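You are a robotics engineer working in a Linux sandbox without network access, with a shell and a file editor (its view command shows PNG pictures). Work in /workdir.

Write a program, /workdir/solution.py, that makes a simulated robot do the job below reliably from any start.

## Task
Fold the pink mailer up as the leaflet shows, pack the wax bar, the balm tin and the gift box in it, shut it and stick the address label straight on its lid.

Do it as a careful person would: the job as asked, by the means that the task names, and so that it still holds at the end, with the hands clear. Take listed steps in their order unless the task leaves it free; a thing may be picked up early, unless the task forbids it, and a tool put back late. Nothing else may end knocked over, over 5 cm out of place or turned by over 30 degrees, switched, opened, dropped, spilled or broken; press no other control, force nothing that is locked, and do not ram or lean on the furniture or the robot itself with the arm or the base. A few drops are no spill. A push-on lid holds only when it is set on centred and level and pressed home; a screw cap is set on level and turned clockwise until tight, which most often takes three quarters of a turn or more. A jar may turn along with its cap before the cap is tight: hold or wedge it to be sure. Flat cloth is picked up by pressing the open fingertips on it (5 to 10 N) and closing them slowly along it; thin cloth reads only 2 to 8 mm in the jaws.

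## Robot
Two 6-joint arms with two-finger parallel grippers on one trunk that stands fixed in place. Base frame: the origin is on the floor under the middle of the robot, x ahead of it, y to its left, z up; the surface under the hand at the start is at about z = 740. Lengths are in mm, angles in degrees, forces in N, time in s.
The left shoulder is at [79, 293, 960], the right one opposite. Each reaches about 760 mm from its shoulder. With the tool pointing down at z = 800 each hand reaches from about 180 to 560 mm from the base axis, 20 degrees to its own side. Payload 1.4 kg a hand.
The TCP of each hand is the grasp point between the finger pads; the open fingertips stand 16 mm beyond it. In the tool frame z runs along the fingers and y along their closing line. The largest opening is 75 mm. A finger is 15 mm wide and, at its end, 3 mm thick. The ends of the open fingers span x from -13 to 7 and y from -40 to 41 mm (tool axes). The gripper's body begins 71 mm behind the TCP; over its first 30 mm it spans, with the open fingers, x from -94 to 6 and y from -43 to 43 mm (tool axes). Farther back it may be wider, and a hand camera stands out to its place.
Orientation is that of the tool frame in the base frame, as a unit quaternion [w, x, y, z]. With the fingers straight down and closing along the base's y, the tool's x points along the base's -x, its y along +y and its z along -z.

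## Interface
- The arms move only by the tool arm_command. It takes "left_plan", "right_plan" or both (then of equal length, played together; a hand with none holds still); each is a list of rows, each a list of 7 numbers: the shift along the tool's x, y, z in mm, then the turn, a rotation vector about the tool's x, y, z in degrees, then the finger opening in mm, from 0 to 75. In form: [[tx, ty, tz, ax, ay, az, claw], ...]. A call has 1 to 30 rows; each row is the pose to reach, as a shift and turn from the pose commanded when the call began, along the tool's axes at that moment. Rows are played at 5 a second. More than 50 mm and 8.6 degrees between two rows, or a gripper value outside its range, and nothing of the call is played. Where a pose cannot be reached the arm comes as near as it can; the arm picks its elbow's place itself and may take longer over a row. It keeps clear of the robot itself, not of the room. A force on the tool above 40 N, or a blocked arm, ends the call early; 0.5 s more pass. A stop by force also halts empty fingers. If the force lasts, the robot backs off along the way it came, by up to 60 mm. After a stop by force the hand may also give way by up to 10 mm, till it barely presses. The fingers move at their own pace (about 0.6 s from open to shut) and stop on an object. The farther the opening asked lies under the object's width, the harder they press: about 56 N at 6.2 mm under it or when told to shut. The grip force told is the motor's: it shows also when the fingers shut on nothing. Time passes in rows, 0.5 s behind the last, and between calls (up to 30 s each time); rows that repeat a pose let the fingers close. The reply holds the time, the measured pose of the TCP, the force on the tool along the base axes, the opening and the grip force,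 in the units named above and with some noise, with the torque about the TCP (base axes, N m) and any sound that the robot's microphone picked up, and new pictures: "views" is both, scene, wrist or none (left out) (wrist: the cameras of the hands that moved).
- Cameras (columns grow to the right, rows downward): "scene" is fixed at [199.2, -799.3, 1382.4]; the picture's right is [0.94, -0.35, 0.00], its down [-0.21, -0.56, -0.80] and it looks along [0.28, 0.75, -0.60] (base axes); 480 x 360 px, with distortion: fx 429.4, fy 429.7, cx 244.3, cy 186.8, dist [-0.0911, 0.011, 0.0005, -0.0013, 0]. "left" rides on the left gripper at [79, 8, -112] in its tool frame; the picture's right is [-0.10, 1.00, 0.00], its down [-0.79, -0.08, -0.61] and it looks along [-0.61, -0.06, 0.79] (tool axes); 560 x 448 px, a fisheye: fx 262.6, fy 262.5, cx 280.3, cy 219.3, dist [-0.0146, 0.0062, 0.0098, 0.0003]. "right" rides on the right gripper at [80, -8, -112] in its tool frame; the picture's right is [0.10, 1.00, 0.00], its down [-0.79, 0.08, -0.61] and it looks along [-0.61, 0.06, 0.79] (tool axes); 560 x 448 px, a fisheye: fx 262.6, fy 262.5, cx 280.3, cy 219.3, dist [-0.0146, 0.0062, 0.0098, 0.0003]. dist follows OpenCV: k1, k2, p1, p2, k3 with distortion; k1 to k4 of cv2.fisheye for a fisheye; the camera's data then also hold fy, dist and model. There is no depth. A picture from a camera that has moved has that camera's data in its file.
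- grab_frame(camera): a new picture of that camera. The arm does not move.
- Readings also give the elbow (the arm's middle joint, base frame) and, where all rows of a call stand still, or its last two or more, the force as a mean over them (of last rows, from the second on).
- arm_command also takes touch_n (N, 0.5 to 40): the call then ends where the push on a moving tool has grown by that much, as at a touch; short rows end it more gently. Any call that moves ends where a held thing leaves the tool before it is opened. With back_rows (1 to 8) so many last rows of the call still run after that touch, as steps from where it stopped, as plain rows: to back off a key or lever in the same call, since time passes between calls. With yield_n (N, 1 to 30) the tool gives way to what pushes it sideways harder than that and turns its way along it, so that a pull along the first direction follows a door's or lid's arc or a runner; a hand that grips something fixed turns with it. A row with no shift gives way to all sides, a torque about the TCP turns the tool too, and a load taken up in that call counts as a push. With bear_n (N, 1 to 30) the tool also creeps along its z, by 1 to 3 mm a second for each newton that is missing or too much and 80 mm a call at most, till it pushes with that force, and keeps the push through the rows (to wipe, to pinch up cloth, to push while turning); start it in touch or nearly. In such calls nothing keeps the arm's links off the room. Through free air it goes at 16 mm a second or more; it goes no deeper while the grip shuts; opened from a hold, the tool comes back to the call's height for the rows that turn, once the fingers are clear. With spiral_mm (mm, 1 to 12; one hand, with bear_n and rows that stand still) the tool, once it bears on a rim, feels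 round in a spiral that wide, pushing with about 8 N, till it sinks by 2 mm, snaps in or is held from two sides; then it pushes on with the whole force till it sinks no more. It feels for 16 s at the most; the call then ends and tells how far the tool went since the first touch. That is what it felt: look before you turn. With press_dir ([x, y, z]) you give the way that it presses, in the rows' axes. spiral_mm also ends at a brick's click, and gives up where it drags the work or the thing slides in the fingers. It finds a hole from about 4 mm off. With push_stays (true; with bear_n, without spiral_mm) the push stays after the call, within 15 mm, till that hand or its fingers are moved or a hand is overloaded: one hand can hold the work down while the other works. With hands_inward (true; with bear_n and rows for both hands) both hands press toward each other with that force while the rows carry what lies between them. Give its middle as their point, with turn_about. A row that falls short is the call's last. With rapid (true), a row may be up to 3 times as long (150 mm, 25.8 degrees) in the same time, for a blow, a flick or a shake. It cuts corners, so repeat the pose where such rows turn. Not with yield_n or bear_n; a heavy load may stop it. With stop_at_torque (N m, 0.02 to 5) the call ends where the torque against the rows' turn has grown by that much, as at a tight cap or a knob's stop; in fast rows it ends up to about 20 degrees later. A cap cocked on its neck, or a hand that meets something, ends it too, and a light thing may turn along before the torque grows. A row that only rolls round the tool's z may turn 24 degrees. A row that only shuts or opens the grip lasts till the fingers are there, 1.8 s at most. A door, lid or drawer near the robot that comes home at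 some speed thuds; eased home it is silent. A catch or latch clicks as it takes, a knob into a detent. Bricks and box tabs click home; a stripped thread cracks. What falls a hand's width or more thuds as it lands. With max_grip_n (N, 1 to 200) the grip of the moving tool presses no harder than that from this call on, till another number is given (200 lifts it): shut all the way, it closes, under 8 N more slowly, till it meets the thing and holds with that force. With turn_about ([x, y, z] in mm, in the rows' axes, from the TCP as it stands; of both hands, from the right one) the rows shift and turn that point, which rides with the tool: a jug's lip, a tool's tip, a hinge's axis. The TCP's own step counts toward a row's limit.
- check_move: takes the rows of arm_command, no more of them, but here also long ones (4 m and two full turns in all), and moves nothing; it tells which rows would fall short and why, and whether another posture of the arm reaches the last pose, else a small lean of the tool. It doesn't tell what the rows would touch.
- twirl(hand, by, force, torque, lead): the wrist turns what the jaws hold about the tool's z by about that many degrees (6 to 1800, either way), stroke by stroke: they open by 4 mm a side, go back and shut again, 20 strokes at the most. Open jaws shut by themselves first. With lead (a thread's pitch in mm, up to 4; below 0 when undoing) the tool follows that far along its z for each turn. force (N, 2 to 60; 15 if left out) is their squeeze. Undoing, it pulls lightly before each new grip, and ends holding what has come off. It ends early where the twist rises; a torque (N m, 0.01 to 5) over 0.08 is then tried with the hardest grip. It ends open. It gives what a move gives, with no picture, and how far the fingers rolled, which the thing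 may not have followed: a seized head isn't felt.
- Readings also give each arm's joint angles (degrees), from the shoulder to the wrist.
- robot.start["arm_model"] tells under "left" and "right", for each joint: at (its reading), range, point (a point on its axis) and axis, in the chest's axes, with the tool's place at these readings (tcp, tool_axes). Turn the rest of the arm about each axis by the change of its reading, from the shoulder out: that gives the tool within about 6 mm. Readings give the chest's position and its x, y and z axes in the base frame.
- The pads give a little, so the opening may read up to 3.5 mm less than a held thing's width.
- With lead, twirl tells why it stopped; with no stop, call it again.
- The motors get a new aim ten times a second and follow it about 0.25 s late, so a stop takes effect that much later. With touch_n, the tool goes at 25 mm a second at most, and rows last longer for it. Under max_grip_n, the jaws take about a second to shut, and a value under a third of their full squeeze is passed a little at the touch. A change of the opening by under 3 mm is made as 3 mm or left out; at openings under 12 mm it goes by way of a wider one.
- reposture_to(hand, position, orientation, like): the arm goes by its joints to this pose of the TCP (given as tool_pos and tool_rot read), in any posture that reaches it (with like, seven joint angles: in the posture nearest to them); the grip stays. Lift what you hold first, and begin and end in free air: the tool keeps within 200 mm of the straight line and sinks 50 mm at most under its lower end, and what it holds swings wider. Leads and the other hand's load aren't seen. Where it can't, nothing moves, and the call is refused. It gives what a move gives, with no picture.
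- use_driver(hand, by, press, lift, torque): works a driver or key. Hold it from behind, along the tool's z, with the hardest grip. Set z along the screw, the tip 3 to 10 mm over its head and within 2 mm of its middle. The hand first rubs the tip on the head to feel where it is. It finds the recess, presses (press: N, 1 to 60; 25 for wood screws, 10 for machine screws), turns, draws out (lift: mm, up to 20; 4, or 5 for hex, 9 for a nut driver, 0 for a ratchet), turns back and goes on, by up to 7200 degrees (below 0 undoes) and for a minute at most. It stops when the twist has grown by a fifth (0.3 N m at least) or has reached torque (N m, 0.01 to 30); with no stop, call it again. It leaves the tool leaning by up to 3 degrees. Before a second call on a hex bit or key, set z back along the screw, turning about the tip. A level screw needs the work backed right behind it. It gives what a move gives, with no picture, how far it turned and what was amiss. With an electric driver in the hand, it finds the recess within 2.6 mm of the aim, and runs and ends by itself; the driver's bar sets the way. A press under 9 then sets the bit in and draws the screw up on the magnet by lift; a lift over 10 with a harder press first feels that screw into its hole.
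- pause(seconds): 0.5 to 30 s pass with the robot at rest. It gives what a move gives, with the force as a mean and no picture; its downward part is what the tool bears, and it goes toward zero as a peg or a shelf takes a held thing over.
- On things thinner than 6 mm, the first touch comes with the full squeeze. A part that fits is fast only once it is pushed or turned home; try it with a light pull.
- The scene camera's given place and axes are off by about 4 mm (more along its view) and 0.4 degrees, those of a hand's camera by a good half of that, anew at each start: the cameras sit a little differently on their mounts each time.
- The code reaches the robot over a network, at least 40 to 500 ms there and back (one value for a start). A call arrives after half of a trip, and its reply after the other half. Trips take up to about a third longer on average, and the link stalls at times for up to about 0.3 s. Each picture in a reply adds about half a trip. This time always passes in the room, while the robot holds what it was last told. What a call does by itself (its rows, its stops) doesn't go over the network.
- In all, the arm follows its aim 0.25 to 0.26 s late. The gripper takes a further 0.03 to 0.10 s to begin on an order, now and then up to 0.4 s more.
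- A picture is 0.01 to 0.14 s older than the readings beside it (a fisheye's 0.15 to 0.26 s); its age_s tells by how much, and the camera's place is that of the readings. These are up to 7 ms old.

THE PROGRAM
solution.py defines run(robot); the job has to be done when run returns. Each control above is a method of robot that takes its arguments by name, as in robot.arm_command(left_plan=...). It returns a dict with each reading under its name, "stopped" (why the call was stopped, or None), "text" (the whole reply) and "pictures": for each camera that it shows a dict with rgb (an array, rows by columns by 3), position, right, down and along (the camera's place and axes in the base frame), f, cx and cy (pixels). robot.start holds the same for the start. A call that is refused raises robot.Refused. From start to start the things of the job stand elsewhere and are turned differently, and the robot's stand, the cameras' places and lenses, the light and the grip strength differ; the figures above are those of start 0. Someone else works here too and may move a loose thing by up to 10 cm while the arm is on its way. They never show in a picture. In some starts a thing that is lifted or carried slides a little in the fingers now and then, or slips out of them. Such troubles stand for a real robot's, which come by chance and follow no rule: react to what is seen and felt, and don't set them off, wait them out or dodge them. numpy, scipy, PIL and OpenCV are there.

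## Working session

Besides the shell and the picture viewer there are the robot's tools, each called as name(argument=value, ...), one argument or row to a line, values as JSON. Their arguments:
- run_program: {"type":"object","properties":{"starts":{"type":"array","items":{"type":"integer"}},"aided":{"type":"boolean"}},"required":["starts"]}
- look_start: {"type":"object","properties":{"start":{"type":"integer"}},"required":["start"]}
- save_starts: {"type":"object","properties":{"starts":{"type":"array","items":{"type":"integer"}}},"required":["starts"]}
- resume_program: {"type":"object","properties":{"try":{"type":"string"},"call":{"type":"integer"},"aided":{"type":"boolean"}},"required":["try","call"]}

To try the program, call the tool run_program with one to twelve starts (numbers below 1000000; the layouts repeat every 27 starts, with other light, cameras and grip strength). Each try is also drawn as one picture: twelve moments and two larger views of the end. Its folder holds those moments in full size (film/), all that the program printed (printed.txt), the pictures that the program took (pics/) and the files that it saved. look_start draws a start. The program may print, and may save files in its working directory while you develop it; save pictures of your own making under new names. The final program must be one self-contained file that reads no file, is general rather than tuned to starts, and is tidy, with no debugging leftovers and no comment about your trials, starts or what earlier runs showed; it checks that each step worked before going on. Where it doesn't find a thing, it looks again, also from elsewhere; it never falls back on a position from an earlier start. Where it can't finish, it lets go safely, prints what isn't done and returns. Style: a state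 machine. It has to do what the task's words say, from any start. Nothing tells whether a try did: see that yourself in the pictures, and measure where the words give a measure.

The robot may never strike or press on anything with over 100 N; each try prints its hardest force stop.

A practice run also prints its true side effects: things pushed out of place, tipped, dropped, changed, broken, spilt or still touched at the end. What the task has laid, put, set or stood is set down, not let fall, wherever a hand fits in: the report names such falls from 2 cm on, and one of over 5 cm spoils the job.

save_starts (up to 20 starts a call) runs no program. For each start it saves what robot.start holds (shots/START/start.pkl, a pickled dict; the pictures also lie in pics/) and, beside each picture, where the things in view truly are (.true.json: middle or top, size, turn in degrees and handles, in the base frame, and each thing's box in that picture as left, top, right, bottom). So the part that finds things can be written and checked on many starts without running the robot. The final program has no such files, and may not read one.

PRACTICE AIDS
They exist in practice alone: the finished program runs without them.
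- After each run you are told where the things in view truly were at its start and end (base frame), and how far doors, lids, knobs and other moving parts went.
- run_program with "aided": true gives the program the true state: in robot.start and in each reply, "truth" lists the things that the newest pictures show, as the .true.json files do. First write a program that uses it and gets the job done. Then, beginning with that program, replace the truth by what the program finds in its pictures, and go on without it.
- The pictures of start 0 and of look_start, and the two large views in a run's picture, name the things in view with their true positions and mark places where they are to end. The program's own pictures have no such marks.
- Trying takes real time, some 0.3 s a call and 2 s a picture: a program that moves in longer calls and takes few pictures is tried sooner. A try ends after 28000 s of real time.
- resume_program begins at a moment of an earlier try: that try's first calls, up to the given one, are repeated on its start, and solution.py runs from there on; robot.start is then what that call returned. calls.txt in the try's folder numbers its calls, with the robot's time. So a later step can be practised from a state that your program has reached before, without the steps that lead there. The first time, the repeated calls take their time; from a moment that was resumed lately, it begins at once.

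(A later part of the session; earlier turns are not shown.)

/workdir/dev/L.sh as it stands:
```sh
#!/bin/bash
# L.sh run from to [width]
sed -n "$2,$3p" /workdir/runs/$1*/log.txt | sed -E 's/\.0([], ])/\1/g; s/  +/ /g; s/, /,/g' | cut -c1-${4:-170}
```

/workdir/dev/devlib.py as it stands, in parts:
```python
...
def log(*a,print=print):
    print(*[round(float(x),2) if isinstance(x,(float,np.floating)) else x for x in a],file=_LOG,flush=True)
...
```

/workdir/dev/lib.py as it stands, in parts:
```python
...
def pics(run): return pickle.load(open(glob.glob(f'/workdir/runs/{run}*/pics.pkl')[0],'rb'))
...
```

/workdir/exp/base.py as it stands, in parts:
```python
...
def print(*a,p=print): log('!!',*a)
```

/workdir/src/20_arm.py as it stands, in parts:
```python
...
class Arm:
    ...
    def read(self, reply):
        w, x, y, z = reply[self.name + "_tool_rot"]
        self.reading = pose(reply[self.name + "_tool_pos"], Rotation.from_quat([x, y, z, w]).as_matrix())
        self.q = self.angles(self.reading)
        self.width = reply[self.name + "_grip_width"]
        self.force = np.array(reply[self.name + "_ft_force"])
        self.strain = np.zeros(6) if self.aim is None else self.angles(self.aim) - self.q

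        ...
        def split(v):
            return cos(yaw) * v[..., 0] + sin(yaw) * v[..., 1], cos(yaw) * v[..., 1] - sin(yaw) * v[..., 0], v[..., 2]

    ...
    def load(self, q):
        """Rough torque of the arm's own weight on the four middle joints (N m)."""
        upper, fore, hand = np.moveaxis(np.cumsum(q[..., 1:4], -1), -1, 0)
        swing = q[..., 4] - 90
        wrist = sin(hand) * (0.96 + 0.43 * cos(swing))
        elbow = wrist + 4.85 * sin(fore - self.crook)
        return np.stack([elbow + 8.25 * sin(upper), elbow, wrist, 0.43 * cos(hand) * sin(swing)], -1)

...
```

```bash
cd /workdir && cat src/40_motion.py; dev/L.sh 121_start30 84 112 220
```

```text
# ---------------------------------------------------------------- moving

class Trouble(Exception):
    """A step did not go as it should."""


class NoRoom(Trouble):
    """There is no clear way for a hand."""


class Slipped(Trouble):
    """What the hand carried has left it."""


class Stop:
    """A place on a hand's way: its pose, its opening and the force that its fingertips exert."""

    def __init__(self, tool, opening=None, push=(0, 0, 0), angles=None):
        self.tool, self.opening, self.push, self.angles = tool, opening, push, angles or {}


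def between(first, last, part):
    """The pose part of the way along the fingertips' straight line."""
    return first @ pose(TIP) @ nudge(difference(first @ pose(TIP), last @ pose(TIP)) * part) @ pose(-TIP)


def eased(run):
    """The rows after the first of a run (rows by arms by values), slowed down toward its end."""
    sizes = np.abs(np.diff(run[..., :6], axis=0) / [1, 1, 1, 2, 2, 2]).max((1, 2)) + 1e-3
    left, rows = np.r_[np.cumsum(sizes[::-1])[::-1], 0], np.arange(len(run))
    marks = [float(rows[-1])]
    while marks[-1] > 1e-6:
        way = np.interp(marks[-1], rows, left)
        marks.append(max(marks[-1] - 1, np.interp(-(way + 0.15 + np.sqrt(1.2 * way)), -left, rows)))
    return np.apply_along_axis(lambda values: np.interp(marks[-2::-1], rows, values), 0, run)


class Hands:
    """Moves both arms to true poses and takes pictures."""

    def __init__(self, robot):
        self.robot = robot
        self.left, self.right = self.arms = [Arm(name, robot.start) for name in ("left", "right")]
        self.reply = robot.start
        self.clicks = 0
        self.touched = set()    # the folds that the fingers have worked on since the last look

    def call(self, control, **arguments):
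        self.reply = getattr(self.robot, control)(**arguments)
        for arm in self.arms:
            arm.read(self.reply)
        self.clicks += sum(line.count("click") for line in self.reply["text"].splitlines() if line.startswith("heard"))
        return self.reply

    def look(self, arm):
        view = View(self.robot.grab_frame(camera=arm.name)["pictures"][arm.name])
        view.arm, view.q, view.slack, view.opening = arm, arm.q, arm.slack, arm.width
        view.told_mount = inverse(arm.reading) @ view.pose
        view.pose = view.reckoned = arm.tool @ arm.true_mount
        return view

    def set_aim(self, arm):
        """Give the motors their aim outright, or the nearest that they accept; after this it is known exactly."""
        aim = arm.aim
        for part in (0, 0.15, 0.3, 0.6, 1):
            arm.aim = between(aim, arm.reading, part)
            x, y, z, w = Rotation.from_matrix(arm.aim[:3, :3]).as_quat().tolist()
            with suppress(self.robot.Refused):
                return self.call("reposture_to", hand=arm.name, position=arm.aim[:3, 3].tolist(),
                                 orientation=[w, x, y, z], like=np.insert(arm.angles(arm.aim), 2, 0).tolist())
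        raise Trouble(f"the {arm.name} arm takes no aim")

    def renew_aims(self, arms):
        for _ in range(4):
            if not any(self.set_aim(arm)["stopped"] for arm in arms):
                return
            arms = self.arms        # a stop takes the aim from both arms
        for arm in self.arms:
            arm.rest_at(arm.tool)
        raise Trouble("the arms are stopped again and again")

    def reposture(self, arm, tool):
        arm.rest_at(tool)
        self.renew_aims([arm])

    def drive(self, plans, openings=None, pushes=None, **options):
        """Play runs of motor angles, openings and forces, five a second."""
        openings = {arm: np.atleast_1d(run) for arm, run in (openings or {}).items()}
        pushes = {arm: np.atleast_2d(run) for arm, run in (pushes or {}).items()}
        count = max(len(run) for runs in (plans, openings, pushes) for run in runs.values())

        def padded(run):
            return np.asarray(run, float)[np.minimum(np.arange(count), len(run) - 1)]

        tracks = {}
        for arm in {**plans, **openings, **pushes}:
            q = np.clip(padded(plans.get(arm, [arm.wanted])), arm.limits[:, 0] + 3, arm.limits[:, 1] - 3)
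            tracks[arm] = ([arm.aim, *arm.aims(q, padded(pushes.get(arm, [arm.push])))],
                           padded(openings.get(arm, [arm.opening])))
        rows = []
        for i in range(count):
            sixes = {arm: difference(aims[i], aims[i + 1]) for arm, (aims, _) in tracks.items()}
            size = max(max(np.linalg.norm(s[:3]) / 48, np.linalg.norm(s[3:]) / 8, 1e-6) for s in sixes.values())
            rows += [{arm: (aims[i] @ nudge(sixes[arm] * part), widths[i]) for arm, (aims, widths) in tracks.items()}
                     for part in steps(0, 1, 1 / size)]
        while rows:
            turns = [max(np.linalg.norm(difference(arm.aim, row[arm][0])[3:]) for arm in row) for row in rows[:30]]
            count = np.sum(np.maximum.accumulate(turns) < 160)
            part, rows = rows[:count], rows[count:]
            arguments = {arm.name + "_plan": [[*difference(arm.aim, row[arm][0]).tolist(), float(row[arm][1])]
                                              for row in part] for arm in tracks}
            for arm in tracks:
                arm.aim, arm.opening = part[-1][arm]
            reply = self.call("arm_command", **arguments, **options)
            short = [float(way) for way in re.findall(r"short by ([\d.]+) mm", reply["text"])]
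            why = reply["stopped"] or ("out of reach" if sum(short) > 25 else "")
            slipped = "left the tool" in why
            if slipped and not any(arm.held for arm in tracks):      # a fold gave way between the fingers
                done = int(re.search(r"\d+", why + " 30").group())
                for arm in tracks:
                    arm.aim = part[:done][-1][arm][0]
                self.renew_aims(self.arms)
                rows = part[min(done, len(part) - 1):] + rows
            elif why:
                for arm in tracks:
                    arm.rest_at(arm.tool)
                self.renew_aims(self.arms)
                raise (Slipped if slipped else Trouble)(f"the arm was stopped: {why}")
            elif short:
                self.renew_aims(tracks)

    def play(self, runs, **options):
        """Play rows of motor angles, opening and force for each arm, with a gentle end."""
        rows = eased(np.stack([[np.r_[arm.wanted, arm.opening, arm.push], *run] for arm, run in runs.items()], 1))
        self.drive(*[{arm: rows[:, i, part] for i, arm in enumerate(runs)} for part in (slice(6), 6, slice(7, 10))],
                   **options)

    def together(self, ways, stride=20.0, twist=5.0, **options):
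        """Take hands along straight lines through their stops, in step with each other."""
        runs = {arm: [] for arm in ways}
        last = {arm: (arm.goal, np.r_[arm.opening, arm.push]) for arm in ways}
        for stops in zip(*ways.values()):
            stops = [stop if isinstance(stop, Stop) else Stop(stop) for stop in stops]
            sixes = [difference(last[arm][0] @ pose(TIP), stop.tool @ pose(TIP)) for arm, stop in zip(ways, stops)]
            size = max(max(np.linalg.norm(six[:3]) / stride, np.linalg.norm(six[3:]) / twist, 1) for six in sixes)
            for arm, stop in zip(ways, stops):
                self.touched.update(stop.angles)
                tool, rest = last[arm]
                last[arm] = stop.tool, np.r_[rest[0] if stop.opening is None else stop.opening, stop.push]
                parts = steps(0, 1, 1 / size)
                angles = arm.motor_angles(np.array([between(tool, stop.tool, part) for part in parts]))
                runs[arm] += list(np.c_[angles, rest + np.outer(parts, last[arm][1] - rest)])
        self.play(runs, **options)

    def move(self, arm, *stops, **options):
        self.together({arm: stops}, **options)

    def swing(self, targets, openings=None):
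        """Take hands to poses through free air, by the joints."""
        changes = {arm: arm.motor_angles(tool) - arm.wanted for arm, tool in targets.items()}
        size = np.abs(np.array([*changes.values()]) / [4, 4, 5, 6, 6, 7]).max() + 1e-6
        self.play({arm: [np.r_[arm.wanted + change * part, (openings or {}).get(arm, arm.opening), 0, 0, 0]
                         for part in steps(0, 1, 1 / size)] for arm, change in changes.items()})
        for arm, change in changes.items():
            if np.abs(arm.strain).max() < 6:
                arm.learn_friction(np.abs(change) > 4)
                continue
            self.renew_aims([arm])
            if np.abs(arm.strain).max() > 6:
                raise Trouble(f"the {arm.name} arm is held up")

    def press(self, arm, force):
        """Build up a force on what the fingertips touch."""
        self.drive({}, pushes={arm: np.linspace(arm.push, force, 4)[1:]})

    def insist(self, arms, direction, most, tolerance=2.0):
        """Push harder along a direction until the fingertips have got there; gives what is still missing."""
        for attempt in range(6):
            missing = {arm: (apply(arm.goal, TIP) - apply(arm.tool, TIP)) @ direction for arm in arms}
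            more = {arm: min(way / (direction @ arm.compliance() @ direction), most - arm.push @ direction, 3)
                    for arm, way in missing.items() if way > tolerance}
            if max(more.values(), default=0) < 0.2 or attempt == 5:
                return max(missing.values())
            self.drive({}, pushes={arm: arm.push + np.outer(steps(0, force, 1), direction) for arm, force in more.items()})

    def steer(self, ways, leeway=24.0, **options):
        """Take hands from stop to stop, and make up by force for what their fingertips fall short."""
        extra = {arm: np.zeros(3) for arm in ways}
        for stops in zip(*ways.values()):
            self.together({arm: [Stop(stop.tool, stop.opening, stop.push + extra[arm], stop.angles)]
                           for arm, stop in zip(ways, stops)}, stride=3, **options)
            self.note(('steer', *[arm.push.round(1).tolist() for arm in ways]))
            for arm in ways:
                missing = apply(arm.goal, TIP) - apply(arm.tool, TIP)
                if np.linalg.norm(missing) > leeway:
                    raise Trouble(f"the {arm.name} hand is held up")
                extra[arm] += 0.7 * np.linalg.solve(arm.compliance() + np.eye(3), missing)
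                extra[arm] *= min(1, 4 / (np.linalg.norm(extra[arm]) + 1e-9))

    def grip(self, arm, opening, **options):
        self.drive({}, {arm: [opening] * 2}, **options)
[251] seen (397,-14,-2) [ 0.2 -2.5 -0.4] sh0.99 front=85/86 LO=40/40
[255] shut [398,-13,741] -2 0 front=85.4 back=87.7 LFE=80 RBE=90 RO=32 | r (17,-85,8) (2,5,2) F(1,0,8) w2
[256] firm [398,-13,742] -2 0 | r (17,-86,8) (2,4,2) F(-2,0,14) w2
[262] seen (399,-12,-1) [ 1.1 -0.5 0.3] sh0.99 LFE=83 RO=32/32
== mark leaning_the_lid_back 262 t 646.7
[264] bent [400,-12,741] -3 0 lid=-53 | l (126,46,116) (-1,1,-2) F(-3,1,3) w0
[266] leaning [400,-12,742] -3 0 lid=-29 | l (58,44,154) (2,-1,3) F(2,-1,0) w0
[269] seen (401,-12,-2) [ 1.7 -0.7 0.2] sh0.99 lid=-30
== mark rolling_the_left_wall 269 t 668.5
[273] upright [400,-12,742] -2 0 front=83.1 back=88.3 LO=90 LT=8 LI=6 | l (30,88,121) (-1,-1,1) F(-2,3,1) w11
[274] rolled [400,-12,741] -2 0 front=83.7 LFE=90 LT=88 LI=52 | l (32,75,38) (0,-3,3) F(-2,1,1) w41
[276] squared front=84.2 LT=92 LI=60 | l (29,69,17) (-5,-7,-3) F(1,-3,23) w38
 ! 280 stopped in row 1 (right hand): the force on the tool passed its limit at 41 N (the readings are from after the stop); the commanded pose is now the measured one
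!! Trouble while rolling the left wall: the arm was stopped: stopped in row 1 (right hand): the force on the tool passed its limit at 41 N (the readings are from after the stop); the commanded pose is now the measured on
[289] seen (401,-12,-3) [ 2.9 3.4 -0.5] sh0.99 LFE=76 LO=45 LT=113/69
== mark rolling_the_left_wall+ 289 t 715.4
[291] upright [403,-14,742] -5 0 front=84.8 back=87.4 LT=69 LI=109 RO=28 | l (57,115,69) (25,42,23) F(-8,10,16) w54
[292] rolled [405,-14,742] -6 0 LT=63 LI=64 RFE=87 RO=24 | l (60,109,72) (29,32,37) F(-8,8,16) w44 r (14,-90,7) (2,2,1) F(0,0,14) w2
[294] squared [412,-14,741] -10 0 LT=67 RFE=83 RBE=86 RO=11 | l (70,98,66) (36,22,46) F(-7,7,30) w40 r (15,-92,7) (2,0,1) F(2,1,14) w2
!! Trouble while rolling the left wall: the left wall is not between the fingers.
[305] seen (411,-14,-9) [ 1.2 -0.2 0.1] sh0.99 LT=112/53 LI=1/64 RO=10/10
== mark rolling_the_left_wall++ 305 t 754.5
[307] upright [411,-14,741] -9 0 front=86 back=87.8 LFE=132 LBE=88 LO=74 LT=25 LI=89 RO=9 | l (45,82,64) (14,9,18) F(-5,5,10) w54
[308] rolled LT=28 LI=85 | l (58,85,68) (27,7,32) F(-6,4,11) w42
[310] squared [414,-16,741] -11 0 LFE=135 LO=78 LT=22 LI=90 | l (61,74,62) (27,-2,42) F(-7,5,31) w41 r (17,-93,7) (4,-3,1) F(2,3,16) w2
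[318] pinched LFE=128 LBE=91 LO=90 LT=2 LI=108 | l (65,73,65) (31,-16,45) F(-8,1,32) w14
[320] 4 [414,-17,741] -11 0 back=87.1 LFE=89 LBE=89 LO=84 LT=34 LI=82 | l (68,81,71) (34,-8,51) F(-10,2,23) w17
 ! 322 stopped in row 2 (left hand): the held thing left the tool; the commanded pose is now the measured one
!! Trouble while rolling the left wall: the left wall is not between the fingers.
```

```bash
cd /workdir && sed -n 274,290p runs/121_start30/calls.txt | cut -c1-260; ls runs/121_start30 | head -30; cat dev/devlib.py | head -120
```

```text
274 692.2 s arm_command
275 694.1 s arm_command
276 695.8 s arm_command
277 697.3 s arm_command
278 700.1 s arm_command
279 701.5 s arm_command
280 702.8 s arm_command
281 703.8 s reposture_to
282 704.8 s reposture_to
283 706.0 s arm_command
284 707.4 s arm_command
285 709.5 s arm_command
286 711.5 s arm_command
287 715.4 s arm_command
288 715.8 s grab_frame
289 716.2 s grab_frame
290 726.3 s arm_command
calls.txt
film
film.png
log.txt
pics
pics.pkl
printed.txt
solution.py
state_None.pkl
state_end.pkl
state_finding_the_other_things.pkl
state_folding_the_left_ears.pkl
state_folding_the_right_ears.pkl
state_leaning_the_lid_back.pkl
state_placing_the_blank.pkl
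state_raising_the_back_wall+.pkl
state_raising_the_back_wall.pkl
state_raising_the_front_wall.pkl
state_raising_the_left_side.pkl
state_raising_the_right_side.pkl
state_rolling_the_left_wall++.pkl
state_rolling_the_left_wall+.pkl
state_rolling_the_left_wall.pkl
state_standing_the_walls_upright.pkl
# ---- development only
import pickle, base64, zlib, time, traceback, json
np.set_printoptions(precision=1,suppress=True,linewidth=220)
_LOG=open('log.txt','w')
def log(*a,print=print):
    print(*[round(float(x),2) if isinstance(x,(float,np.floating)) else x for x in a],file=_LOG,flush=True)
NAMES={'front wall':'front','back wall':'back','lid':'lid','tuck flap':'tuck'}
for _s in('left','right'):
    for _a,_b in(('front ear',)*2,('back ear',)*2,('lid wing','wing'),('outer wall','outer'),('wall top','top'),('inner wall','inner')): NAMES[f'{_s} {_a}']=f'{_s} {_b}'
class Rec:
    def __init__(s,robot,n=0):
        s.r=robot; s.start=robot.start; s.Refused=robot.Refused; s.n=n; s.truth={}; s.ang={}; s.job=None; s.fresh=[]; s.take(robot.start); s.pics=[]
    def take(s,r):
        s.fresh=[]
        for t in r.get('truth',[]):
            s.truth[t['name']]=t; k=NAMES.get(t['name'][12:])
            if k: s.ang[k]=t['now']; s.fresh.append(k)
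        for w in('front','back'):
            for k in [k for k in s.fresh if k.endswith(w+' ear')][:1]:
                if w not in s.fresh:
                    a=np.array(s.truth['pink mailer '+k]['axis'])*(1 if k[0]=='l' else -1); s.ang[w]=float(atan2(abs(a[2]),np.sign(a[0])*np.hypot(a[0],a[1]))); s.fresh.append(w); s.truth.pop(f'pink mailer {w} wall',0)
    def __getattr__(s,n):
        def f(**kw):
            try: r=getattr(s.r,n)(**kw)
            finally: s.n+=1
            s.take(r)
            for l in r['text'].split('\n'):
                if l and not l.startswith(('clock','left_','right_','chest','taken','stops so')) and 'joints allow' not in l: log('  !',s.n,l)
            for c,p in r['pictures'].items():
                j=s.job
                s.pics.append(dict(n=s.n,cam=c,pic=p,truth=dict(s.truth),ang=dict(s.ang),fresh=s.fresh,state=j and dumps(state_of(j))))
            return r
        return f
def state_of(j):
    d={k:v for k,v in j.__dict__.items() if k not in('robot','left','right','arms','reply','interrupted')}
    d['_arms']=[dict(a.__dict__) for a in j.arms]; return d
def mark(j,name):
    import os
    while os.path.exists(f'state_{name}.pkl'): name+='+'
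    open(f'state_{name}.pkl','wb').write(dumps((j.robot.n,state_of(j),j.robot.truth,j.robot.ang))); log('== mark',name,j.robot.n,'t',j.reply.get('clock'))
def short(k): return ''.join(w[0].upper() for w in k.split()) if ' ' in k else k
def show(j,tag='',pic=None):
    r=j.robot
    for c in (pic or '').split(): r.grab_frame(camera=c)
    m=r.truth.get('pink mailer',{}); B=inverse(j.box)
    log(f'[{r.n}]',tag,m.get('centre'),m.get('yaw',-90)+90,m.get('tilt'),' '.join(f'{short(k)}={r.ang[k]:.0f}' for k in PANELS if k in r.fresh and abs(r.ang[k])>.5),
        '|',*[x for a in j.arms if moved(a) for x in (a.name[0],apply(B@a.tool,TIP),apply(B@a.tool,TIP)-apply(B@a.goal,TIP),'F',B[:3,:3]@a.force,f'w{a.width}')])
def run(robot):
    t0=time.time()
    if RESUME:
        n,st,truth,ang=loads(zlib.decompress(base64.b64decode(RESUME))); rec=Rec(robot,n); rec.truth={**truth,**rec.truth}; rec.ang={**ang,**rec.ang}
        j=Job.__new__(Job); j.arms=[Arm.__new__(Arm),Arm.__new__(Arm)]; j.left,j.right=j.arms
        for a,d in zip(j.arms,st.pop('_arms')): a.__dict__.update(d)
        j.__dict__.update(st); j.robot=rec; j.reply=robot.start
    else:
        rec=Rec(robot); j=Job(rec)
    rec.job=j
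    try: experiment(j)
    except Exception: log("".join([l for l in traceback.format_exc().splitlines(True) if "~~" not in l and "^^" not in l][-5:])); print("CRASH")
    mark(j,'end'); log('real',time.time()-t0,'cpu',time.process_time(),'pics',len(rec.pics))
    pickle.dump(rec.pics,open('pics.pkl','wb'))
_LAST={}; DRY=0
def moved(a):
    p=np.r_[apply(a.tool,TIP),a.aim[:3,3],a.width]; m=np.abs(p-_LAST.get(a.name,0)).max()>1.5
    if m: _LAST[a.name]=p
    return m
class Aided:
    """truth in place of the tracker"""
    verbose=1; clicks=0
    def roomiest(j,arm,way,*ch,**kw):
        try: b=super().roomiest(arm,way,*ch,**kw)
        except Trouble:
            for c in list(itertools.product(*ch))[:2]: log('   ',c,why(j,arm,way(*c)))
            raise
        w=why(j,arm,way(*b)); nm=way.__qualname__.split('.')[1]
        if (w and w[0][0]<6) or (nm!='reach' and b!=tuple(c[0] for c in ch)): log('   ',nm,b,w)
        return b
    def observe(j,*arms,tag=''):
        r=j.robot; seen={}
        for a in arms:
            j.look(a); seen.update({k:t for n,t in r.truth.items() for k in [NAMES.get(n[12:])] if k in r.fresh})
        if not arms: seen={k:t for n,t in r.truth.items() for k in [NAMES.get(n[12:])] if k in r.fresh}
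        j.angles.update({k:t['now'] for k,t in seen.items()})
        j.angles.update({k:r.ang[k] for k in('front','back')})
        for k,t in seen.items():
            par=PANELS[k][0]
            if par not in seen and par[-5:]=='outer' and len(seen)>2:
                B=true_box({n:u for n,u in seen.items() if not(n.startswith(par[:-5]) and n[-3:] in('top','ner'))},j.angles); q=apply(inverse(B),t['pivot'])
                j.angles[par]=r.ang[par]=atan2(q[2]-1.5,abs(q[1])-93.3); log('  (derived',par,j.angles[par])
        if not hasattr(j,'gauge'): j.gauge=j.box0@inverse(true_box({NAMES[n[12:]]:t for n,t in j.true0.items() if n[12:] in NAMES},{}))
        if len(seen)>2: j.box=j.gauge@true_box(seen,j.angles)
        log(f'[{r.n}] seen',tag,j.box[:2,3],heading(j.box),' '.join(f'{short(k)}={j.angles[k]:.0f}' for k in PANELS if (k in seen or k in('front','back')) and abs(j.angles[k])>.5))
    def true_at(j,name):
        t=j.robot.truth[name]; return j.gauge@on_table(*t['centre'][:2],t['yaw'],t['foot_top_z'][0])
    def show_wares(j):
        for w in WARES: a=inverse(j.box)@j.true_at(w.name); log('    ',w.name,a[:3,3],heading(a),j.robot.truth[w.name]['tilt'])
    def note(j,tag=''):
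        tag=I(tag) if isinstance(tag,tuple) and not isinstance(tag[0],str) else tag
        r=j.robot; B=inverse(j.box); last=_LAST.setdefault('ang',{}); ch=[k for k in PANELS if k in r.fresh and abs(r.ang[k]-last.get(k,0))>(.35 if k in('front','back') else 2)]; last.update({k:r.ang[k] for k in ch})
        m=r.truth.get('pink mailer',{}); m=(m.get('centre'),m.get('yaw',-90)+90,m.get('tilt'))
        log(f'[{r.n}]',tag,*(m if m!=_LAST.get('m') else ()),' '.join(f'{short(k)}={r.ang[k]:.{int(k in ("front","back"))}f}' for k in ch),'|',
            *[x for a in j.arms if moved(a) for x in (a.name[0],I(apply(B@a.tool,TIP)),I(apply(B@a.tool,TIP)-apply(B@a.goal,TIP)),'F'+I(B[:3,:3]@a.force),f'w{a.width:.0f}')]); _LAST['m']=m
        for w in WARES:
            t=r.truth.get(w.name)
            if t and m[0] is not None:
                p=apply(inverse(on_table(*m[0][:2],m[1])),t['centre'])
                if np.abs(p[:2]).max()<80 and p[2]<30 and np.abs(p-_LAST.get(w.name,999)).max()>2.5: _LAST[w.name]=p; log('      ware',w.name[:4],I(p),t['tilt'])
def I(v): return '('+','.join(str(int(round(x))) for x in v)+')'
def true_box(seen,angles):
    P=panel_poses(pose(),angles); a=[];b=[]
    for k,t in seen.items():
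        _,p,ax,o=PANELS[k]; p=p.copy()
        if 'ear' in k: p[0]=89*np.sign(o[0,0])
        if 'wing' in k: p[0]=175
        a.append(apply(P[k],p)[:2]); b.append(t['pivot'][:2])
    a,b=np.array(a)@[1,1j],np.array(b)@[1,1j]; w=np.sum((b-b.mean())*np.conj(a-a.mean())); w/=abs(w); c=b.mean()-w*a.mean()
    return on_table(c.real,c.imag,np.angle(w,deg=True))
def why(j,arm,stops):
    an=dict(j.angles); op=arm.opening; o=j.other(arm); out=[]
    for i,s in enumerate(stops):
```

```bash
cd /workdir && cat > dev/t80.py <<'E'
import pickle,glob,sys,numpy as np
for r in sys.argv[1:]:
  for d in sorted(glob.glob(f'runs/{r}_*')):
    try: P=pickle.load(open(d+'/pics.pkl','rb'))
    except Exception as e: print(d,'x'); continue
    last={};out=[]
    marks=[(int(l.split()[3]),l.split()[2]) for l in open(d+'/log.txt') if l.startswith('== mark')]
    for p in P:
        for k,t in p['truth'].items():
            if 'centre' not in t or (k.startswith('pink mailer ')): continue
            c=np.array(t['centre'],float)
            if k in last and np.linalg.norm(c-last[k])>12 and abs(c[2]-last[k][2])<4 and k!='pink mailer':
                st=[m for n,m in marks if n<=p['n']][-1:] 
                out.append(f"{k}@{p['n']}{st}{(c-last[k]).round().tolist()}")
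            last[k]=c
    print(d[5:],*out)
E
python3 dev/t80.py 113 117 120 121 2>&1 | cut -c1-300
```

```text
113_start2
113_start4 wax bar@301['packing0'][-100.0, -264.0, -1.0] balm tin@325['packing1'][-17.0, -221.0, 0.0]
113_start6
113_start7 wax bar@355['packing0'][-100.0, -269.0, -2.0] balm tin@378['packing1'][-21.0, -215.0, -1.0] gift box@401['packing2'][-195.0, -328.0, -2.0] wax bar@440['squaring_the_wings'][2.0, -13.0, 0.0] balm tin@440['squaring_the_wings'][1.0, -13.0, 0.0] gift box@440['squaring_the_wings'][2.0, -13.0, 
113_start8
113_start9
117_start10 wax bar@327['packing0'][-26.0, -241.0, -1.0] balm tin@349['packing1'][56.0, -180.0, -1.0] gift box@372['packing2'][-117.0, -293.0, 0.0] wax bar@448['tucking_the_flap_in'][-24.0, -1.0, 0.0] balm tin@448['tucking_the_flap_in'][-20.0, 2.0, 0.0] gift box@448['tucking_the_flap_in'][-28.0, 0.0
117_start12
117_start13
117_start14 balm tin@372['packing1'][73.0, -250.0, -3.0] gift box@389['packing2'][-56.0, 25.0, 0.0]
117_start15 balm tin@352['packing1'][61.0, -289.0, -1.0]
117_start8
120_start10 wax bar@359['packing0'][-26.0, -242.0, -3.0] balm tin@381['packing1'][57.0, -183.0, -2.0] gift box@404['packing2'][-117.0, -295.0, -2.0]
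120_start12 balm tin@337['packing1'][47.0, -247.0, -2.0] gift box@463['turning_the_mailer'][17.0, 1.0, 0.0]
120_start13 wax bar@311['packing0'][26.0, 16.0, 0.0] wax bar@320['packing0'][-30.0, -347.0, 0.0] balm tin@341['packing1'][73.0, -273.0, -2.0] gift box@366['packing2'][-105.0, -382.0, -2.0]
120_start16 wax bar@352['packing0'][-104.0, -321.0, -3.0] balm tin@375['packing1'][-25.0, -268.0, -3.0] gift box@506['turning_the_mailer'][12.0, 1.0, 0.0]
120_start17
120_start18 balm tin@388['packing1'][-5.0, -199.0, -2.0] wax bar@456['squaring_the_wings'][3.0, -23.0, 0.0] balm tin@456['squaring_the_wings'][2.0, -22.0, 0.0] gift box@456['squaring_the_wings'][4.0, -25.0, 0.0] wax bar@469['squaring_the_wings'][3.0, -24.0, 0.0] balm tin@469['squaring_the_wings'][1.
120_start19
120_start8 wax bar@401['packing2+'][17.0, 100.0, 0.0] balm tin@401['packing2+'][18.0, 100.0, 0.0] gift box@401['packing2+'][16.0, 100.0, 0.0] wax bar@433['packing2++'][7.0, -89.0, 0.0] balm tin@433['packing2++'][4.0, -91.0, 0.0] gift box@433['packing2++'][9.0, -90.0, 0.0]
121_start17 wax bar@373['packing0+'][-121.0, -335.0, -2.0] balm tin@401['packing1'][-24.0, -285.0, -1.0]
121_start19 wax bar@374['packing0'][-30.0, -354.0, -1.0] balm tin@395['packing1'][52.0, -305.0, -2.0] gift box@420['packing2'][-127.0, -394.0, -1.0]
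121_start27 balm tin@367['packing1'][68.0, -179.0, -2.0] gift box@390['packing2'][-103.0, -318.0, -3.0]
121_start28 balm tin@350['packing1'][26.0, -242.0, -3.0] gift box@375['packing2'][-149.0, -334.0, 0.0] wax bar@414['squaring_the_wings'][3.0, -17.0, 0.0] balm tin@414['squaring_the_wings'][1.0, -17.0, 0.0] gift box@414['squaring_the_wings'][3.0, -17.0, 0.0]
121_start29 gift box@320['rolling_the_left_wall'][-25.0, -17.0, 0.0] wax bar@357['packing0'][23.0, -242.0, -3.0] balm tin@379['packing1'][111.0, -181.0, -2.0] gift box@403['packing2'][-47.0, -281.0, -3.0]
121_start30 balm tin@141['folding_the_left_ears'][30.0, 0.0, 0.0]
121_start31 wax bar@358['packing0'][-98.0, -206.0, -3.0] balm tin@381['packing1'][-18.0, -166.0, -1.0] wax bar@428['folding_the_wings'][1.0, 25.0, 0.0] balm tin@428['folding_the_wings'][1.0, 24.0, 0.0] gift box@428['folding_the_wings'][0.0, 24.0, 0.0]
121_start32 wax bar@379['packing0'][-92.0, -227.0, -2.0] balm tin@406['packing1'][7.0, 16.0, 0.0] balm tin@424['packing1+'][-22.0, -231.0, 1.0] gift box@453['packing2'][-176.0, -241.0, -1.0] gift box@561['turning_the_mailer'][12.0, -1.0, 0.0]
121_start34 balm tin@357['packing1'][-17.0, -214.0, -2.0] wax bar@422['squaring_the_wings'][3.0, -25.0, 0.0] balm tin@422['squaring_the_wings'][1.0, -25.0, 0.0] gift box@422['squaring_the_wings'][2.0, -26.0, 0.0] wax bar@439['squaring_the_wings'][0.0, 28.0, 0.0] balm tin@439['squaring_the_wings'][-2
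121_start36 wax bar@363['packing0'][24.0, -352.0, -3.0] balm tin@384['packing1'][106.0, -287.0, -1.0] gift box@407['packing2'][-70.0, -407.0, -2.0] wax bar@446['squaring_the_wings'][1.0, 25.0, 0.0] balm tin@446['squaring_the_wings'][1.0, 26.0, 0.0] gift box@446['squaring_the_wings'][-2.0, 26.0, 0.0]
```

```bash
cd /workdir && cat src/85_label.py src/70_pack.py; grep -n -B8 -A6 "blocked" runs/121_start31/log.txt | sed -E 's/\.0([], ])/\1/g; s/  +/ /g; s/, /,/g' | cut -c1-200 | head -30
```

```text
# ---------------------------------------------------------------- the label

LABEL_PLACE = shift(4, -22, 65.5)       # in the mailer's frame
HANGING_LABEL = block((-45, 47), (-33, 33), (-16, 2))


class Labeller(Closer):

    def turn_mailer(self, angle):
        """Turn the shut mailer to the left, with a finger against each of two opposite corners."""
        def stop(arm, turned, spare, z):
            return self.box @ turn(Z, turned) @ hand_pose((arm.side * (HALF_DEPTH + spare), arm.side * 68, z), -arm.side * 90, 30)

        for arm in self.arms:
            self.reach(arm, stop(arm, 0, 20, 95), 0)
        rows = (0, 20, 45), (0, 7, 45), (angle, 6, 45), (angle, 20, 45), (angle, 20, 95)
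        self.together({arm: [stop(arm, *row) for row in rows] for arm in self.arms}, stride=6, twist=2)
        self.box = self.box @ turn(Z, angle)

    def laying(self, held, angle, rise=0.0, back=0.0, opening=None):
        """The stop of a hand that holds the label slanting over its place, the far end down."""
        label = shift(-back, 0, rise) @ turn(Y, angle, LABEL_HALF * X) @ turn(Y, max(30 - angle, 0), -30 * X)
        return Stop(self.box @ LABEL_PLACE @ label @ inverse(held), opening, angles={"lid": 90, "front": 90, "tuck": 90})

    def take_label(self, arm, least):
        """Pinch the end that overhangs the feeder, and peel the label off."""
        def grasp(roll, askew):
            return turn(Z, askew) @ turn(X, roll) @ hand_pose((0, 0, 0), 0, 90)

        def peeling(askew, roll):
            return [Stop(self.label @ shift(x, 0, z) @ turn(Y, 45) @ grasp(roll, askew), opening) for x, z, opening in
                    ((-75, 25, 30), (-50, 0, 30), (-26, 0, 30), (-26, 10, 30), (-26, 10, 0), (-10, 55, 0), (-10, 95, 0))]

        def way(askew, roll):
            held = inverse(shift(-30) @ grasp(roll, askew))
            return peeling(askew, roll) + [self.laying(held, 36, 30), self.laying(held, 6, 8, 35, 10)]

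        del self.things["label"]
        askew, roll = self.roomiest(arm, way, (0, -10, 10, -20, 20), (-90, 90), least=least)
        self.reach(arm, peeling(askew, roll)[0].tool, 30)
        if not self.locate_label(self.sight(arm), self.label):
            raise Trouble("the label has been moved")
        del self.things["label"]
        stops = peeling(askew, roll)
        self.move(arm, *stops[1:4], stride=5)
        self.note('under')
        self.grip(arm, 0, max_grip_n=25)
        self.note('gripped')
        self.move(arm, *stops[5:], stride=3)
        arm.held = {"label": (HANGING_LABEL, inverse(shift(-30) @ grasp(roll, askew)))}

    def on_label(self, arm, x, y, z, force=0.0):
        return Stop(self.box @ LABEL_PLACE @ hand_pose((x, y, z), -arm.side * 90, 35, 0, HEEL), None, -force * Z, {"lid": 90})

    def lay_label(self, arm):
        """Lay the label down, and hold it with the other hand while the finger slips out from under it."""
        helper, held = self.other(arm), arm.held["label"][1]
        self.reach(helper, self.hand((35, helper.side * 105, 125), -helper.side * 90, 50), 75)
        self.reach(arm, self.laying(held, 36, 30).tool)
        self.track()
        expected = arm.tool @ held @ turn(Y, 6, -15 * X)
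        at, share = fit_outline([self.sight(helper)], paper, LABEL_CORNERS, expected, (8, 8, 1, 1, 3, 8))
        self.located(None, at, difference(expected, at), share)
        if share < 0.3:
            raise Slipped("the label is not in the hand")
        x, y, *_, yaw = difference(expected, at)
        held = held @ on_table(x, y, yaw, 0)
        self.move(arm, *[self.laying(held, angle) for angle in (36, 30, 22, 14, 6)], stride=3)
        self.note('laid')
        arm.held = {}
        self.reach(helper, self.on_label(helper, 25, 0, 30).tool, 0)
        self.move(helper, *[self.on_label(helper, 25, 0, 0, force) for force in (0, 3, 6, 9)], stride=5)
        self.move(arm, self.laying(held, 6, 3, 0, 10))
        self.move(arm, self.laying(held, 6, 8, 35), self.laying(held, 30, 20, 55), stride=4)
        self.note('out')
        self.reach(arm, self.lookout(arm))

    def smooth_label(self, arm):
        if arm.opening > 0:
            self.reach(arm, self.on_label(arm, 25, 0, 30).tool, 0)
        for y, x in itertools.product((0, 18, -18), (28, -2, -32)):
            self.move(arm, Stop(arm.goal), shift(z=12) @ arm.goal, self.on_label(arm, x, y, 12),
                      *[self.on_label(arm, x, y, 0, force) for force in (0, 3, 6, 9, 9)], stride=6)
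        self.unpin(arm, rise=60)

    def label_on_lid(self):
        """The label's offset from its place on the lid, or None where it is not seen there."""
        place = self.box @ LABEL_PLACE
        at, share = fit_outline([*map(self.sight, self.arms)], paper, LABEL_CORNERS, place, (15, 15, 1, 0, 0, 15))
        self.located(None, at, difference(place, at), share)
        return difference(place, at) if share > 0.3 else None


# ---------------------------------------------------------------- packing

class Packer(Folder):

    def lean_lid(self, arm, peak=-55):
        """Bend the upright lid back, out of the wrist's way."""
        def stop(angle, effort):
            attitude = hand_pose((0, 0, 0), -arm.side * 25, 55)
            point, _, onward = self.on_panel("lid", angle, 85, arm.side * 45)
            return Stop(pose(point + (CARD + 4) * onward, self.box[:3, :3]) @ attitude, 0, -effort * onward, {"lid": angle})

        self.reach(arm, stop(18, 0).tool, 0)
        self.move(arm, stop(2, 0), *[stop(angle, 3) for angle in steps(0, peak, 12)], stride=10)
        self.note('bent')
        self.call("pause", seconds=3)
        self.move(arm, *[stop(angle, 0) for angle in steps(peak, 0, 15)], stride=12)
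        self.angles["lid"] = -springs_back_to(-peak)
        self.note('leaning')

    def pick(self, arm, ware):
        def way(spare, angle):
            tool = self.wares[ware] @ turn(Z, angle) @ ware.hold
            return [Stop(shift(z=rise) @ tool, ware.size[1] + spare) for rise in (90, 35, 0)]

        self.things.pop("tray", None)
        del self.things[ware.name]
        yaw, handy = heading(self.wares[ware]), heading(self.box) + ware.yaw if self.in_mailer(ware) else -arm.side * 20
        angles = sorted(range(0, 360, ware.symmetry), key=lambda angle: abs(wrap(yaw + angle - handy)))
        angles = angles[:1] if self.in_mailer(ware) else angles
        spare, angle = self.roomiest(arm, way, (21, 10), angles, least=2 - 2 * self.attempt)
        above, hover, grasp = way(spare, angle)
        self.reach(arm, above.tool, above.opening)
        self.move(arm, hover)
        if not self.locate([self.sight(arm)], ware) and not self.in_mailer(ware):
            raise Trouble(f"the {ware.name} has gone")
        angle += ware.symmetry * round(wrap(yaw - heading(self.wares[ware])) / ware.symmetry)
        if np.abs(difference(grasp.tool, way(spare, angle)[2].tool)).max() > 20:
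            raise Trouble(f"the {ware.name} has been moved")
        self.move(arm, *way(spare, angle)[1:], stride=8)
        self.grip(arm, 0, max_grip_n=20)
        self.note('gripped')
        if abs(arm.width - ware.size[1] + 1) > 4:
            raise Trouble(f"the fingers missed the {ware.name}")
        arm.held = {ware.name: (self.things.pop(ware.name)[0], inverse(ware.hold))}
        self.move(arm, shift(z=90) @ arm.goal, stride=12)

    def check_load(self, arm, ware):
        """Make sure that the ware is still between the fingers, and see how far it has slid."""
        if arm.width < ware.size[1] - 10:
            raise Slipped(f"the {ware.name} has slipped out")
        held = arm.held[ware.name][1]
        at, share = fit_outline([self.sight(arm)], ware.colour, ware.coloured, arm.tool @ held, (5, 1, 2, 0, 4, 0))
        self.located(ware, at, difference(arm.tool @ held, at), share)
        if share > 0.3:
            x, _, z = difference(arm.tool @ held, at)[:3]
            arm.held[ware.name] = ware.solid, held @ shift(x * ramp(abs(x), 3, 7), 0, z - np.clip(z / 2, -2, 2))

    def over_place(self, ware, held, rise=0.0, aside=0.0):
        """The pose of a hand that holds a ware over its place, or so much nearer to the wall beside it."""
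        x, y = ware.place
        return self.box @ on_table(x, y + aside * round(y / 50), ware.yaw, CARD + rise) @ inverse(held)

    def put(self, arm, ware):
        """Lower a ware along the side wall, clear of its neighbour, then close up to that."""
        def tool(*where):
            return self.over_place(ware, arm.held[ware.name][1], *where)

        self.reach(arm, tool(90))
        self.track()
        self.check_load(arm, ware)
        self.move(arm, tool(80), tool(50), stride=12)
        for aside in (7.5, 12):
            self.move(arm, tool(28, aside), stride=6)
            self.move(arm, tool(5, aside), stride=4)
            self.note('lowered')
            if arm.tool[2, 3] < arm.goal[2, 3] + 6:
                break
        else:
            self.move(arm, tool(50), tool(90), stride=12)
            raise Trouble(f"the {ware.name} does not get down to the floor")
        self.move(arm, tool(3), Stop(tool(0), push=-2 * Z), stride=3)
        self.note('down')
        self.wares[ware] = arm.tool @ arm.held.pop(ware.name)[1]
        self.grip(arm, ware.size[1] + 4)
        self.move(arm, shift(z=20) @ arm.goal, shift(z=85) @ arm.goal, stride=8)

    def in_mailer(self, ware):
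        return (np.abs(difference(self.box, self.wares[ware])[:2]) < (HALF_DEPTH, HALF_WIDTH)).all()

    def count_contents(self, arm):
        """Look into the mailer, and note which wares lie in it clear of the lid's flaps."""
        self.reach(arm, self.reachable(arm, self.hand((0, arm.side * 22, 115), -arm.side * 90, -3)), 75)
        sight, self.packed = self.sight(arm), set()
        for ware in WARES:
            if self.locate([sight], ware) and self.in_mailer(ware):
                del self.things[ware.name]
                if apply(inverse(self.box) @ self.wares[ware], ware.coloured)[:, 0].min() > -47:
                    self.packed.add(ware)
6- at balm (7,325,4) 0.87 1.0
7- at gift (182,300,4) 0.98 1.0
8- at label (33,-303,75) 0 1.0
9-== mark placing_the_blank 50 t 81.0
10-[54] seen (452,-148,4) [-0.8 0.1 -0. ] sh1.00 
11- place [ 460. -130. 0. 13. 14.]
12-== mark raising_the_front_wall 54 t 89.2
13-[59] seen (452,-147,4) [-1.3 0.9 -0.1] sh0.99 
14: ! 63 stopped in row 3 (left hand): the arm was blocked (hand on something outside); the commanded pose is now the measured one
15:!! Trouble while raising the front wall: the arm was stopped: stopped in row 3 (left hand): the arm was blocked (hand on something outside); the commanded pose is now the measured one.
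16-[72] seen (451,-146,4) [-0. 1.4 -0. ] sh1.00 
17-== mark raising_the_front_wall+ 72 t 119.0
18-== mark placing_the_blank+ 74 t 124.9
19-[77] seen (451,-147,4) [-0.4 0.2 -0.1] sh1.00 
20- place [ 470. -130. 0. 12. 13.]
21-[81] ('steer',[3.1,1.9,-7],[2,3.1,-7]) [468,-135,741] 1 0 | l (25,158,4) (-4,2,-1) F(-4,-2,7) w0 r (10,-123,4) (-2,2,-1) F(-3,-3,8) w0
```

```bash
cd /workdir && python3 dev/t72.py 121 2>&1 | cut -c1-220; python3 dev/t72.py 120 2>&1 | cut -c1-220; grep -n -B3 -A8 "passed its limit" runs/121_start19/log.txt | sed -E 's/\.0([], ])/\1/g; s/  +/ /g; s/, /,/g' | cut -c1-170 | head -16
```

```text
121_start17 peak 140.9 rest 83.0 before 71.4 LFE82.0 RFE83.0 held 86.6/88.0 | L f86.0 b87.7 T78.0 I102.0 n1 | R f87.1 b87.1 T72.0 I108.0 n1
121_start19 peak 139.5 rest 79.0 before 70.5 LFE82.0 RFE83.0 held 86.0/88.1 | L f86.0 b88.8 T79.0 I101.0 n0 | R f88.3 b88.8 T76.0 I95.0 n5
121_start27 peak 141.1 rest 82.0 rest 72.5 before 71.4 LFE86.0 RFE82.0 held 86.6/88.0 | L f86.0 b88.2 T76.0 I104.0 n1 | R f86.6 b86.6 T71.0 I109.0 n1
121_start28 peak 140.8 rest 83.0 before 70.1 LFE91.0 RFE82.0 held 86.0/88.0 n0 | R f87.1 b87.1 T72.0 I108.0 n4
121_start29 peak 142.8 rest 86.0 before 73.7 LFE73.0 RFE81.0 held 85.4/88.0 | L f84.2 b87.3 T72.0 I108.0 n1 n0
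121_start30 peak 140.8 rest 84.0 before 73.8 LFE74.0 RFE81.0 held 85.4/87.7 | L f86.0 b87.8 T2.0 I108.0 n1
121_start31 peak 141.2 rest 84.0 before 70.4 LFE88.0 RFE84.0 held 86.6/88.0 | L f86.6 b88.2 T77.0 I103.0 n1 | R f86.6 b87.1 T71.0 I109.0 n1
121_start32 peak 141.5 rest 82.0 rest 85.1 before 70.7 LFE79.0 RFE84.0 held 86.6/87.0 | L f86.0 b88.3 T78.0 I103.0 n1 n0
121_start34 peak 141.0 rest 82.0 before 71.6 LFE76.0 RFE81.0 held 86.0/88.9 | L f86.0 b89.4 T78.0 I102.0 n1 | R f87.1 b87.1 T73.0 I107.0 n1
121_start36 peak 140.1 rest 82.0 before 71.1 LFE80.0 RFE82.0 held 85.4/88.3 | L f84.9 b89.4 T79.0 I90.0 n5 | R f87.7 b88.9 T77.0 I103.0 n1
120_start10 peak 141.8 rest 84.0 before 72.5 LFE88.0 RFE82.0 held 86.6/88.3 | L f87.1 b88.7 T81.0 I100.0 n1 | R f87.7 b87.1 T69.0 I110.0 n3
120_start12 peak 141.8 rest 84.0 before 70.7 LFE87.0 RFE82.0 held 86.0/88.3 | L f86.0 b88.9 T73.0 I100.0 n2 | R f87.7 b88.9 T73.0 I100.0 n2
120_start13 peak 139.1 rest 79.0 before 70.7 LFE84.0 RFE82.0 held 86.0/88.9 n0 | R f87.7 b87.1 T72.0 I102.0 n3
120_start16 peak 137.6 rest 78.0 before 68.3 LFE87.0 RFE84.0 held 83.7/89.4 | L f85.4 b89.4 T69.0 I110.0 n4 | R f87.7 b87.7 T71.0 I103.0 n2
120_start17 peak 139.6 rest 82.0 before 70.7 LFE82.0 RFE83.0 held 86.0/80.0 | L f84.3 b81.5 T65.0 I114.0 n0
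120_start18 peak 140.4 rest 82.0 before 70.5 LFE87.0 RFE82.0 held 86.0/88.3 | L f86.0 b88.3 T70.0 I105.0 n2 | R f87.7 b88.9 T72.0 I102.0 n2
120_start19 peak 138.5 rest 79.0 before 69.4 LFE94.0 RFE83.0 held 84.3/80.8 | L f84.3 b81.5 T69.0 I111.0 n0
120_start8 peak 140.9 rest 85.0 before 71.3 LFE86.0 RFE81.0 held 86.0/88.3 | L f87.7 b88.3 T86.0 I95.0 n1 | R f88.3 b86.6 T70.0 I106.0 n3
103-[274] squared front=86 LT=98 LI=53 | l (33,79,21) (-1,3,1) F(0,1,27) w38
104-[282] pinched LT=79 LI=101 | l (34,93,22) (0,4,2) F(-1,0,32) w9
105- ! 283 heard: click,click
106: ! 283 stopped in row 1 (left hand): the force on the tool passed its limit at 44 N (the readings are from after the stop); the commanded pose is now the measured one
107:!! Trouble while rolling the left wall: the arm was stopped: stopped in row 1 (left hand): the force on the tool passed its limit at 44 N (the readings are from after
108-[292] seen (422,0,-2) [ 2.6 3.8 -0.6] sh0.99 LT=109/91 LI=8
109-== mark rolling_the_left_wall+ 292 t 715.8
110-[302] seen (423,1,-3) [ 2.5 0.2 -0.9] sh0.96 LFE=90/90 LO=90/90 LT=90/92 LI=90/89
111-== mark rolling_the_right_wall 302 t 743.8
112-[306] upright front=87.7 LT=92 LI=89 RO=90 RT=7 RI=6 | l (34,90,40) (6,1,4) F(0,1,12) w9 r (30,-89,120) (-1,1,0) F(-2,-2,2) w8
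113-[307] rolled RT=98 RI=44 | r (30,-76,36) (-1,2,1) F(-2,0,3) w42
114-[309] squared [423,0,741] -2 0 front=88.3 RI=54 | r (31,-71,17) (-3,5,-3) F(3,2,25) w38
115-[317] pinched RT=76 RI=95 | r (31,-82,17) (-3,7,-3) F(3,-2,31) w16
```

```bash
cd /workdir && cat > dev/t81.py <<'E'
import pickle,glob,sys,re,numpy as np
for r in sys.argv[1:]:
  for d in sorted(glob.glob(f'runs/{r}_*')):
    L=open(d+'/log.txt').read().split('\n')
    i=[k for k,l in enumerate(L) if 'mark taking_the_label' in l]
    if not i: continue
    P=pickle.load(open(d+'/pics.pkl','rb')); T=P[-1]['truth']
    lab=[t for k,t in T.items() if k=='address label'][0]; m=T['pink mailer']
    o=[re.sub(r'\s+',' ',l)[:60] for l in L[i[-1]:] if 'take_label' in l or 'at label' in l]
    print(d[5:],'box',m['yaw']+90,'dyaw',round((lab['yaw']-m['yaw']+45)%90-45,1),*o[1:])
E
python3 dev/t81.py 117 120 121 2>&1 | cut -c1-260
```

```text
117_start14 box -1.0 dyaw 1.0  at label (8,-317,76) 0 0.95 [-2.4 2.7 0.6 0.2] 0  at label (12,-23,119) [ 2.8 -6.6 0.8 0.2 0.6 -1.8] 0.69 [ 1  at label (4,-17,67) [ 0.1 5.3 1.8 0. -0. 1.5] 0.98 [-0.2 1.
117_start15 box -1.0 dyaw 0.0  at label (26,-295,76) 0 0.92 [0.4 1.7 0.7 0.7] 0  at label (10,-16,120) [ 1. 0.5 0.1 -0.6 0. 0.2] 0.36 [2.4 1  at label (4,-23,66) [-0.4 -1.5 0.5 0. -0. 1. ] 0.92 [-0.4 2
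120_start10 box 0.0 dyaw 2.0  at label (17,-401,76) 0 0.91 [-0.7 3.9 0.7 0.6] 0  at label (12,-23,118) [ 3.6 -2.6 0.1 -0.2 0.1 -3.1] 0.4 [ 1  at label (1,-27,71) [-2.8 -4.7 5.5 0. -0. 4.5] 0.78 [-1.3 -
120_start12 box 15.0 dyaw 3.0  take_label (0, 90) []  at label (-86,-434,75) 0 0.9 [-3.2 2.7 0.5 0.1] 0  at label (16,-25,117) [ 6.6 -6. -0.2 -0.9 1.6 -3.6] 0.72 [   at label (0,-14,66) [-4.5 7.8 0.8 -0. -0. -0. ] 0.76 [-1.4 
120_start13 box -3.0 dyaw 0.0  at label (39,-380,76) 0 0.91 [-1.2 3.7 0.7 0.2] 0  at label (12,-17,116) [ 3.9 3.8 -0.4 -0.6 0.8 1.5] 0.37 [ 2  at label (6,-28,67) [ 1.9 -6. 1.8 0. -0. 1. ] 0.96 [-0.3 1.
120_start16 box 15.0 dyaw 0.0  take_label (0, 90) []  at label (-5,-405,76) 0 0.92 [-1.4 3. 0.7 -0.1] 0  at label (15,-28,119) [ 4.5 -7.1 1.4 -1.2 0.9 0.3] 0.6 [ 5.  at label (2,-15,66) [-1.8 7.5 0.4 0. -0. 0.6] 0.91 [-2.9 3.
120_start18 box 6.0 dyaw 0.0  at label (44,-368,76) 0 0.95 [-1.4 2.1 0.5 0.5] 0  at label (14,-22,116) [ 8.6 -2.7 0.7 -0.3 -0.7 -1.5] 0.46 [  at label (5,-21,67) [ 1. 0.9 1.5 0. -0. 1.3] 0.94 [-1. 0.9 
121_start17 box -1.0 dyaw 2.0  at label (99,-270,76) 0 0.95 [ 0.1 2.4 0.5 -0.1] 0  at label (8,-24,118) [-0.2 -3.1 0.5 -0.6 0.4 -2.6] 0.72 [ 1  at label (6,-20,67) [ 2.2 2.1 1.4 0. -0. 1.7] 0.88 [-0.5 2.
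121_start19 box -6.0 dyaw 1.0  at label (72,-331,76) 0 0.92 [-0. 2.1 0.6 0. ] 0  at label (11,-24,117) [ 2.7 -2.8 0.3 0.1 -0.1 -2.9] 0.64 [   at label (7,-20,66) [ 3.4 2. 1. 0. -0. 2.1] 0.99 [-0.3 2.3 
121_start27 box 15.0 dyaw 2.0  take_label (0, 90) []  at label (-98,-400,76) 0 0.9 [-0.8 3.3 0.7 0.1] 0  at label (18,-27,116) [ 8.4 -6.7 0.1 -0.5 1.3 -2.2] 0.73 [   at label (1,-17,66) [-3. 4.9 0.9 0. -0. 1.9] 0.87 [-1.9 0.8
121_start28 box 1.0 dyaw 0.0  at label (49,-336,75) 0 0.91 [-1.8 2.2 0.4 0.8] 0  at label (12,-21,118) [ 6.8 -1.3 0.3 -0.4 -0.7 -1. ] 0.41 [  at label (4,-21,66) [-0.5 1.2 0.4 0. -0. 1.9] 0.98 [-0.6 0.
121_start29 box 15.0 dyaw 4.0  take_label (0, 90) []  at label (-124,-386,76) 0 0.94 [ 1.6 3.6 0.5 -0.2] 0  at label (16,-33,119) [ 3. -9. 0.5 -0. 0.3 -3.3] 0.76 [ 2.4  at label (-1,-15,67) [-5.1 7.5 1.2 0. -0. 4. ] 0.87 [-1.2 0
121_start31 box -2.0 dyaw 2.0  at label (87,-434,76) 0 0.95 [-1.9 3.1 0.7 0.9] 0  at label (8,-24,121) [-0. -2.9 0.4 -0.1 -0. -2.6] 0.56 [ 0.  at label (6,-20,66) [ 2. 2.2 0.4 0. -0. 1.1] 0.93 [-1.4 -0.
121_start32 box 15.0 dyaw 4.0  take_label (0, 90) []  at label (-79,-452,76) 0 0.91 [ 1.9 1.8 0.6 -0.2] 0  at label (12,-23,120) [ 1.7 -2. -0.8 -1.4 2.6 -3.9] 0.58 [   at label (-1,-56,63) [ -5.5 -34. -2.6 0. -0. -0.8] 0.34 [ 4
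121_start34 box 1.0 dyaw 2.0  take_label (20, 90) [(8, 'joint', 5, 8)]  at label (85,-434,75) 0 0.82 [ 0.6 3.2 0.4 -0.1] 0  at label (12,-28,118) [ 3.8 -6. 0.1 -0.6 0.8 -3.5] 0.79 [ 2  at label (1,-16,66) [-3.2 6. 0.6 -0. -0. 3.4] 0.99 [-0.4 1.
121_start36 box 15.0 dyaw 5.0  take_label (10, 90) []  at label (-122,-329,76) 0 0.87 [-0.7 -0.1 0.5 -0.1] 0  at label (16,-22,115) [ 6.2 -1.8 -0.7 0.1 1.1 -6.6] 0.76 [   at label (3,-21,65) [-0.9 0.5 -0.1 0. -0. 5.1] 0.9 [-0.4 1.
```

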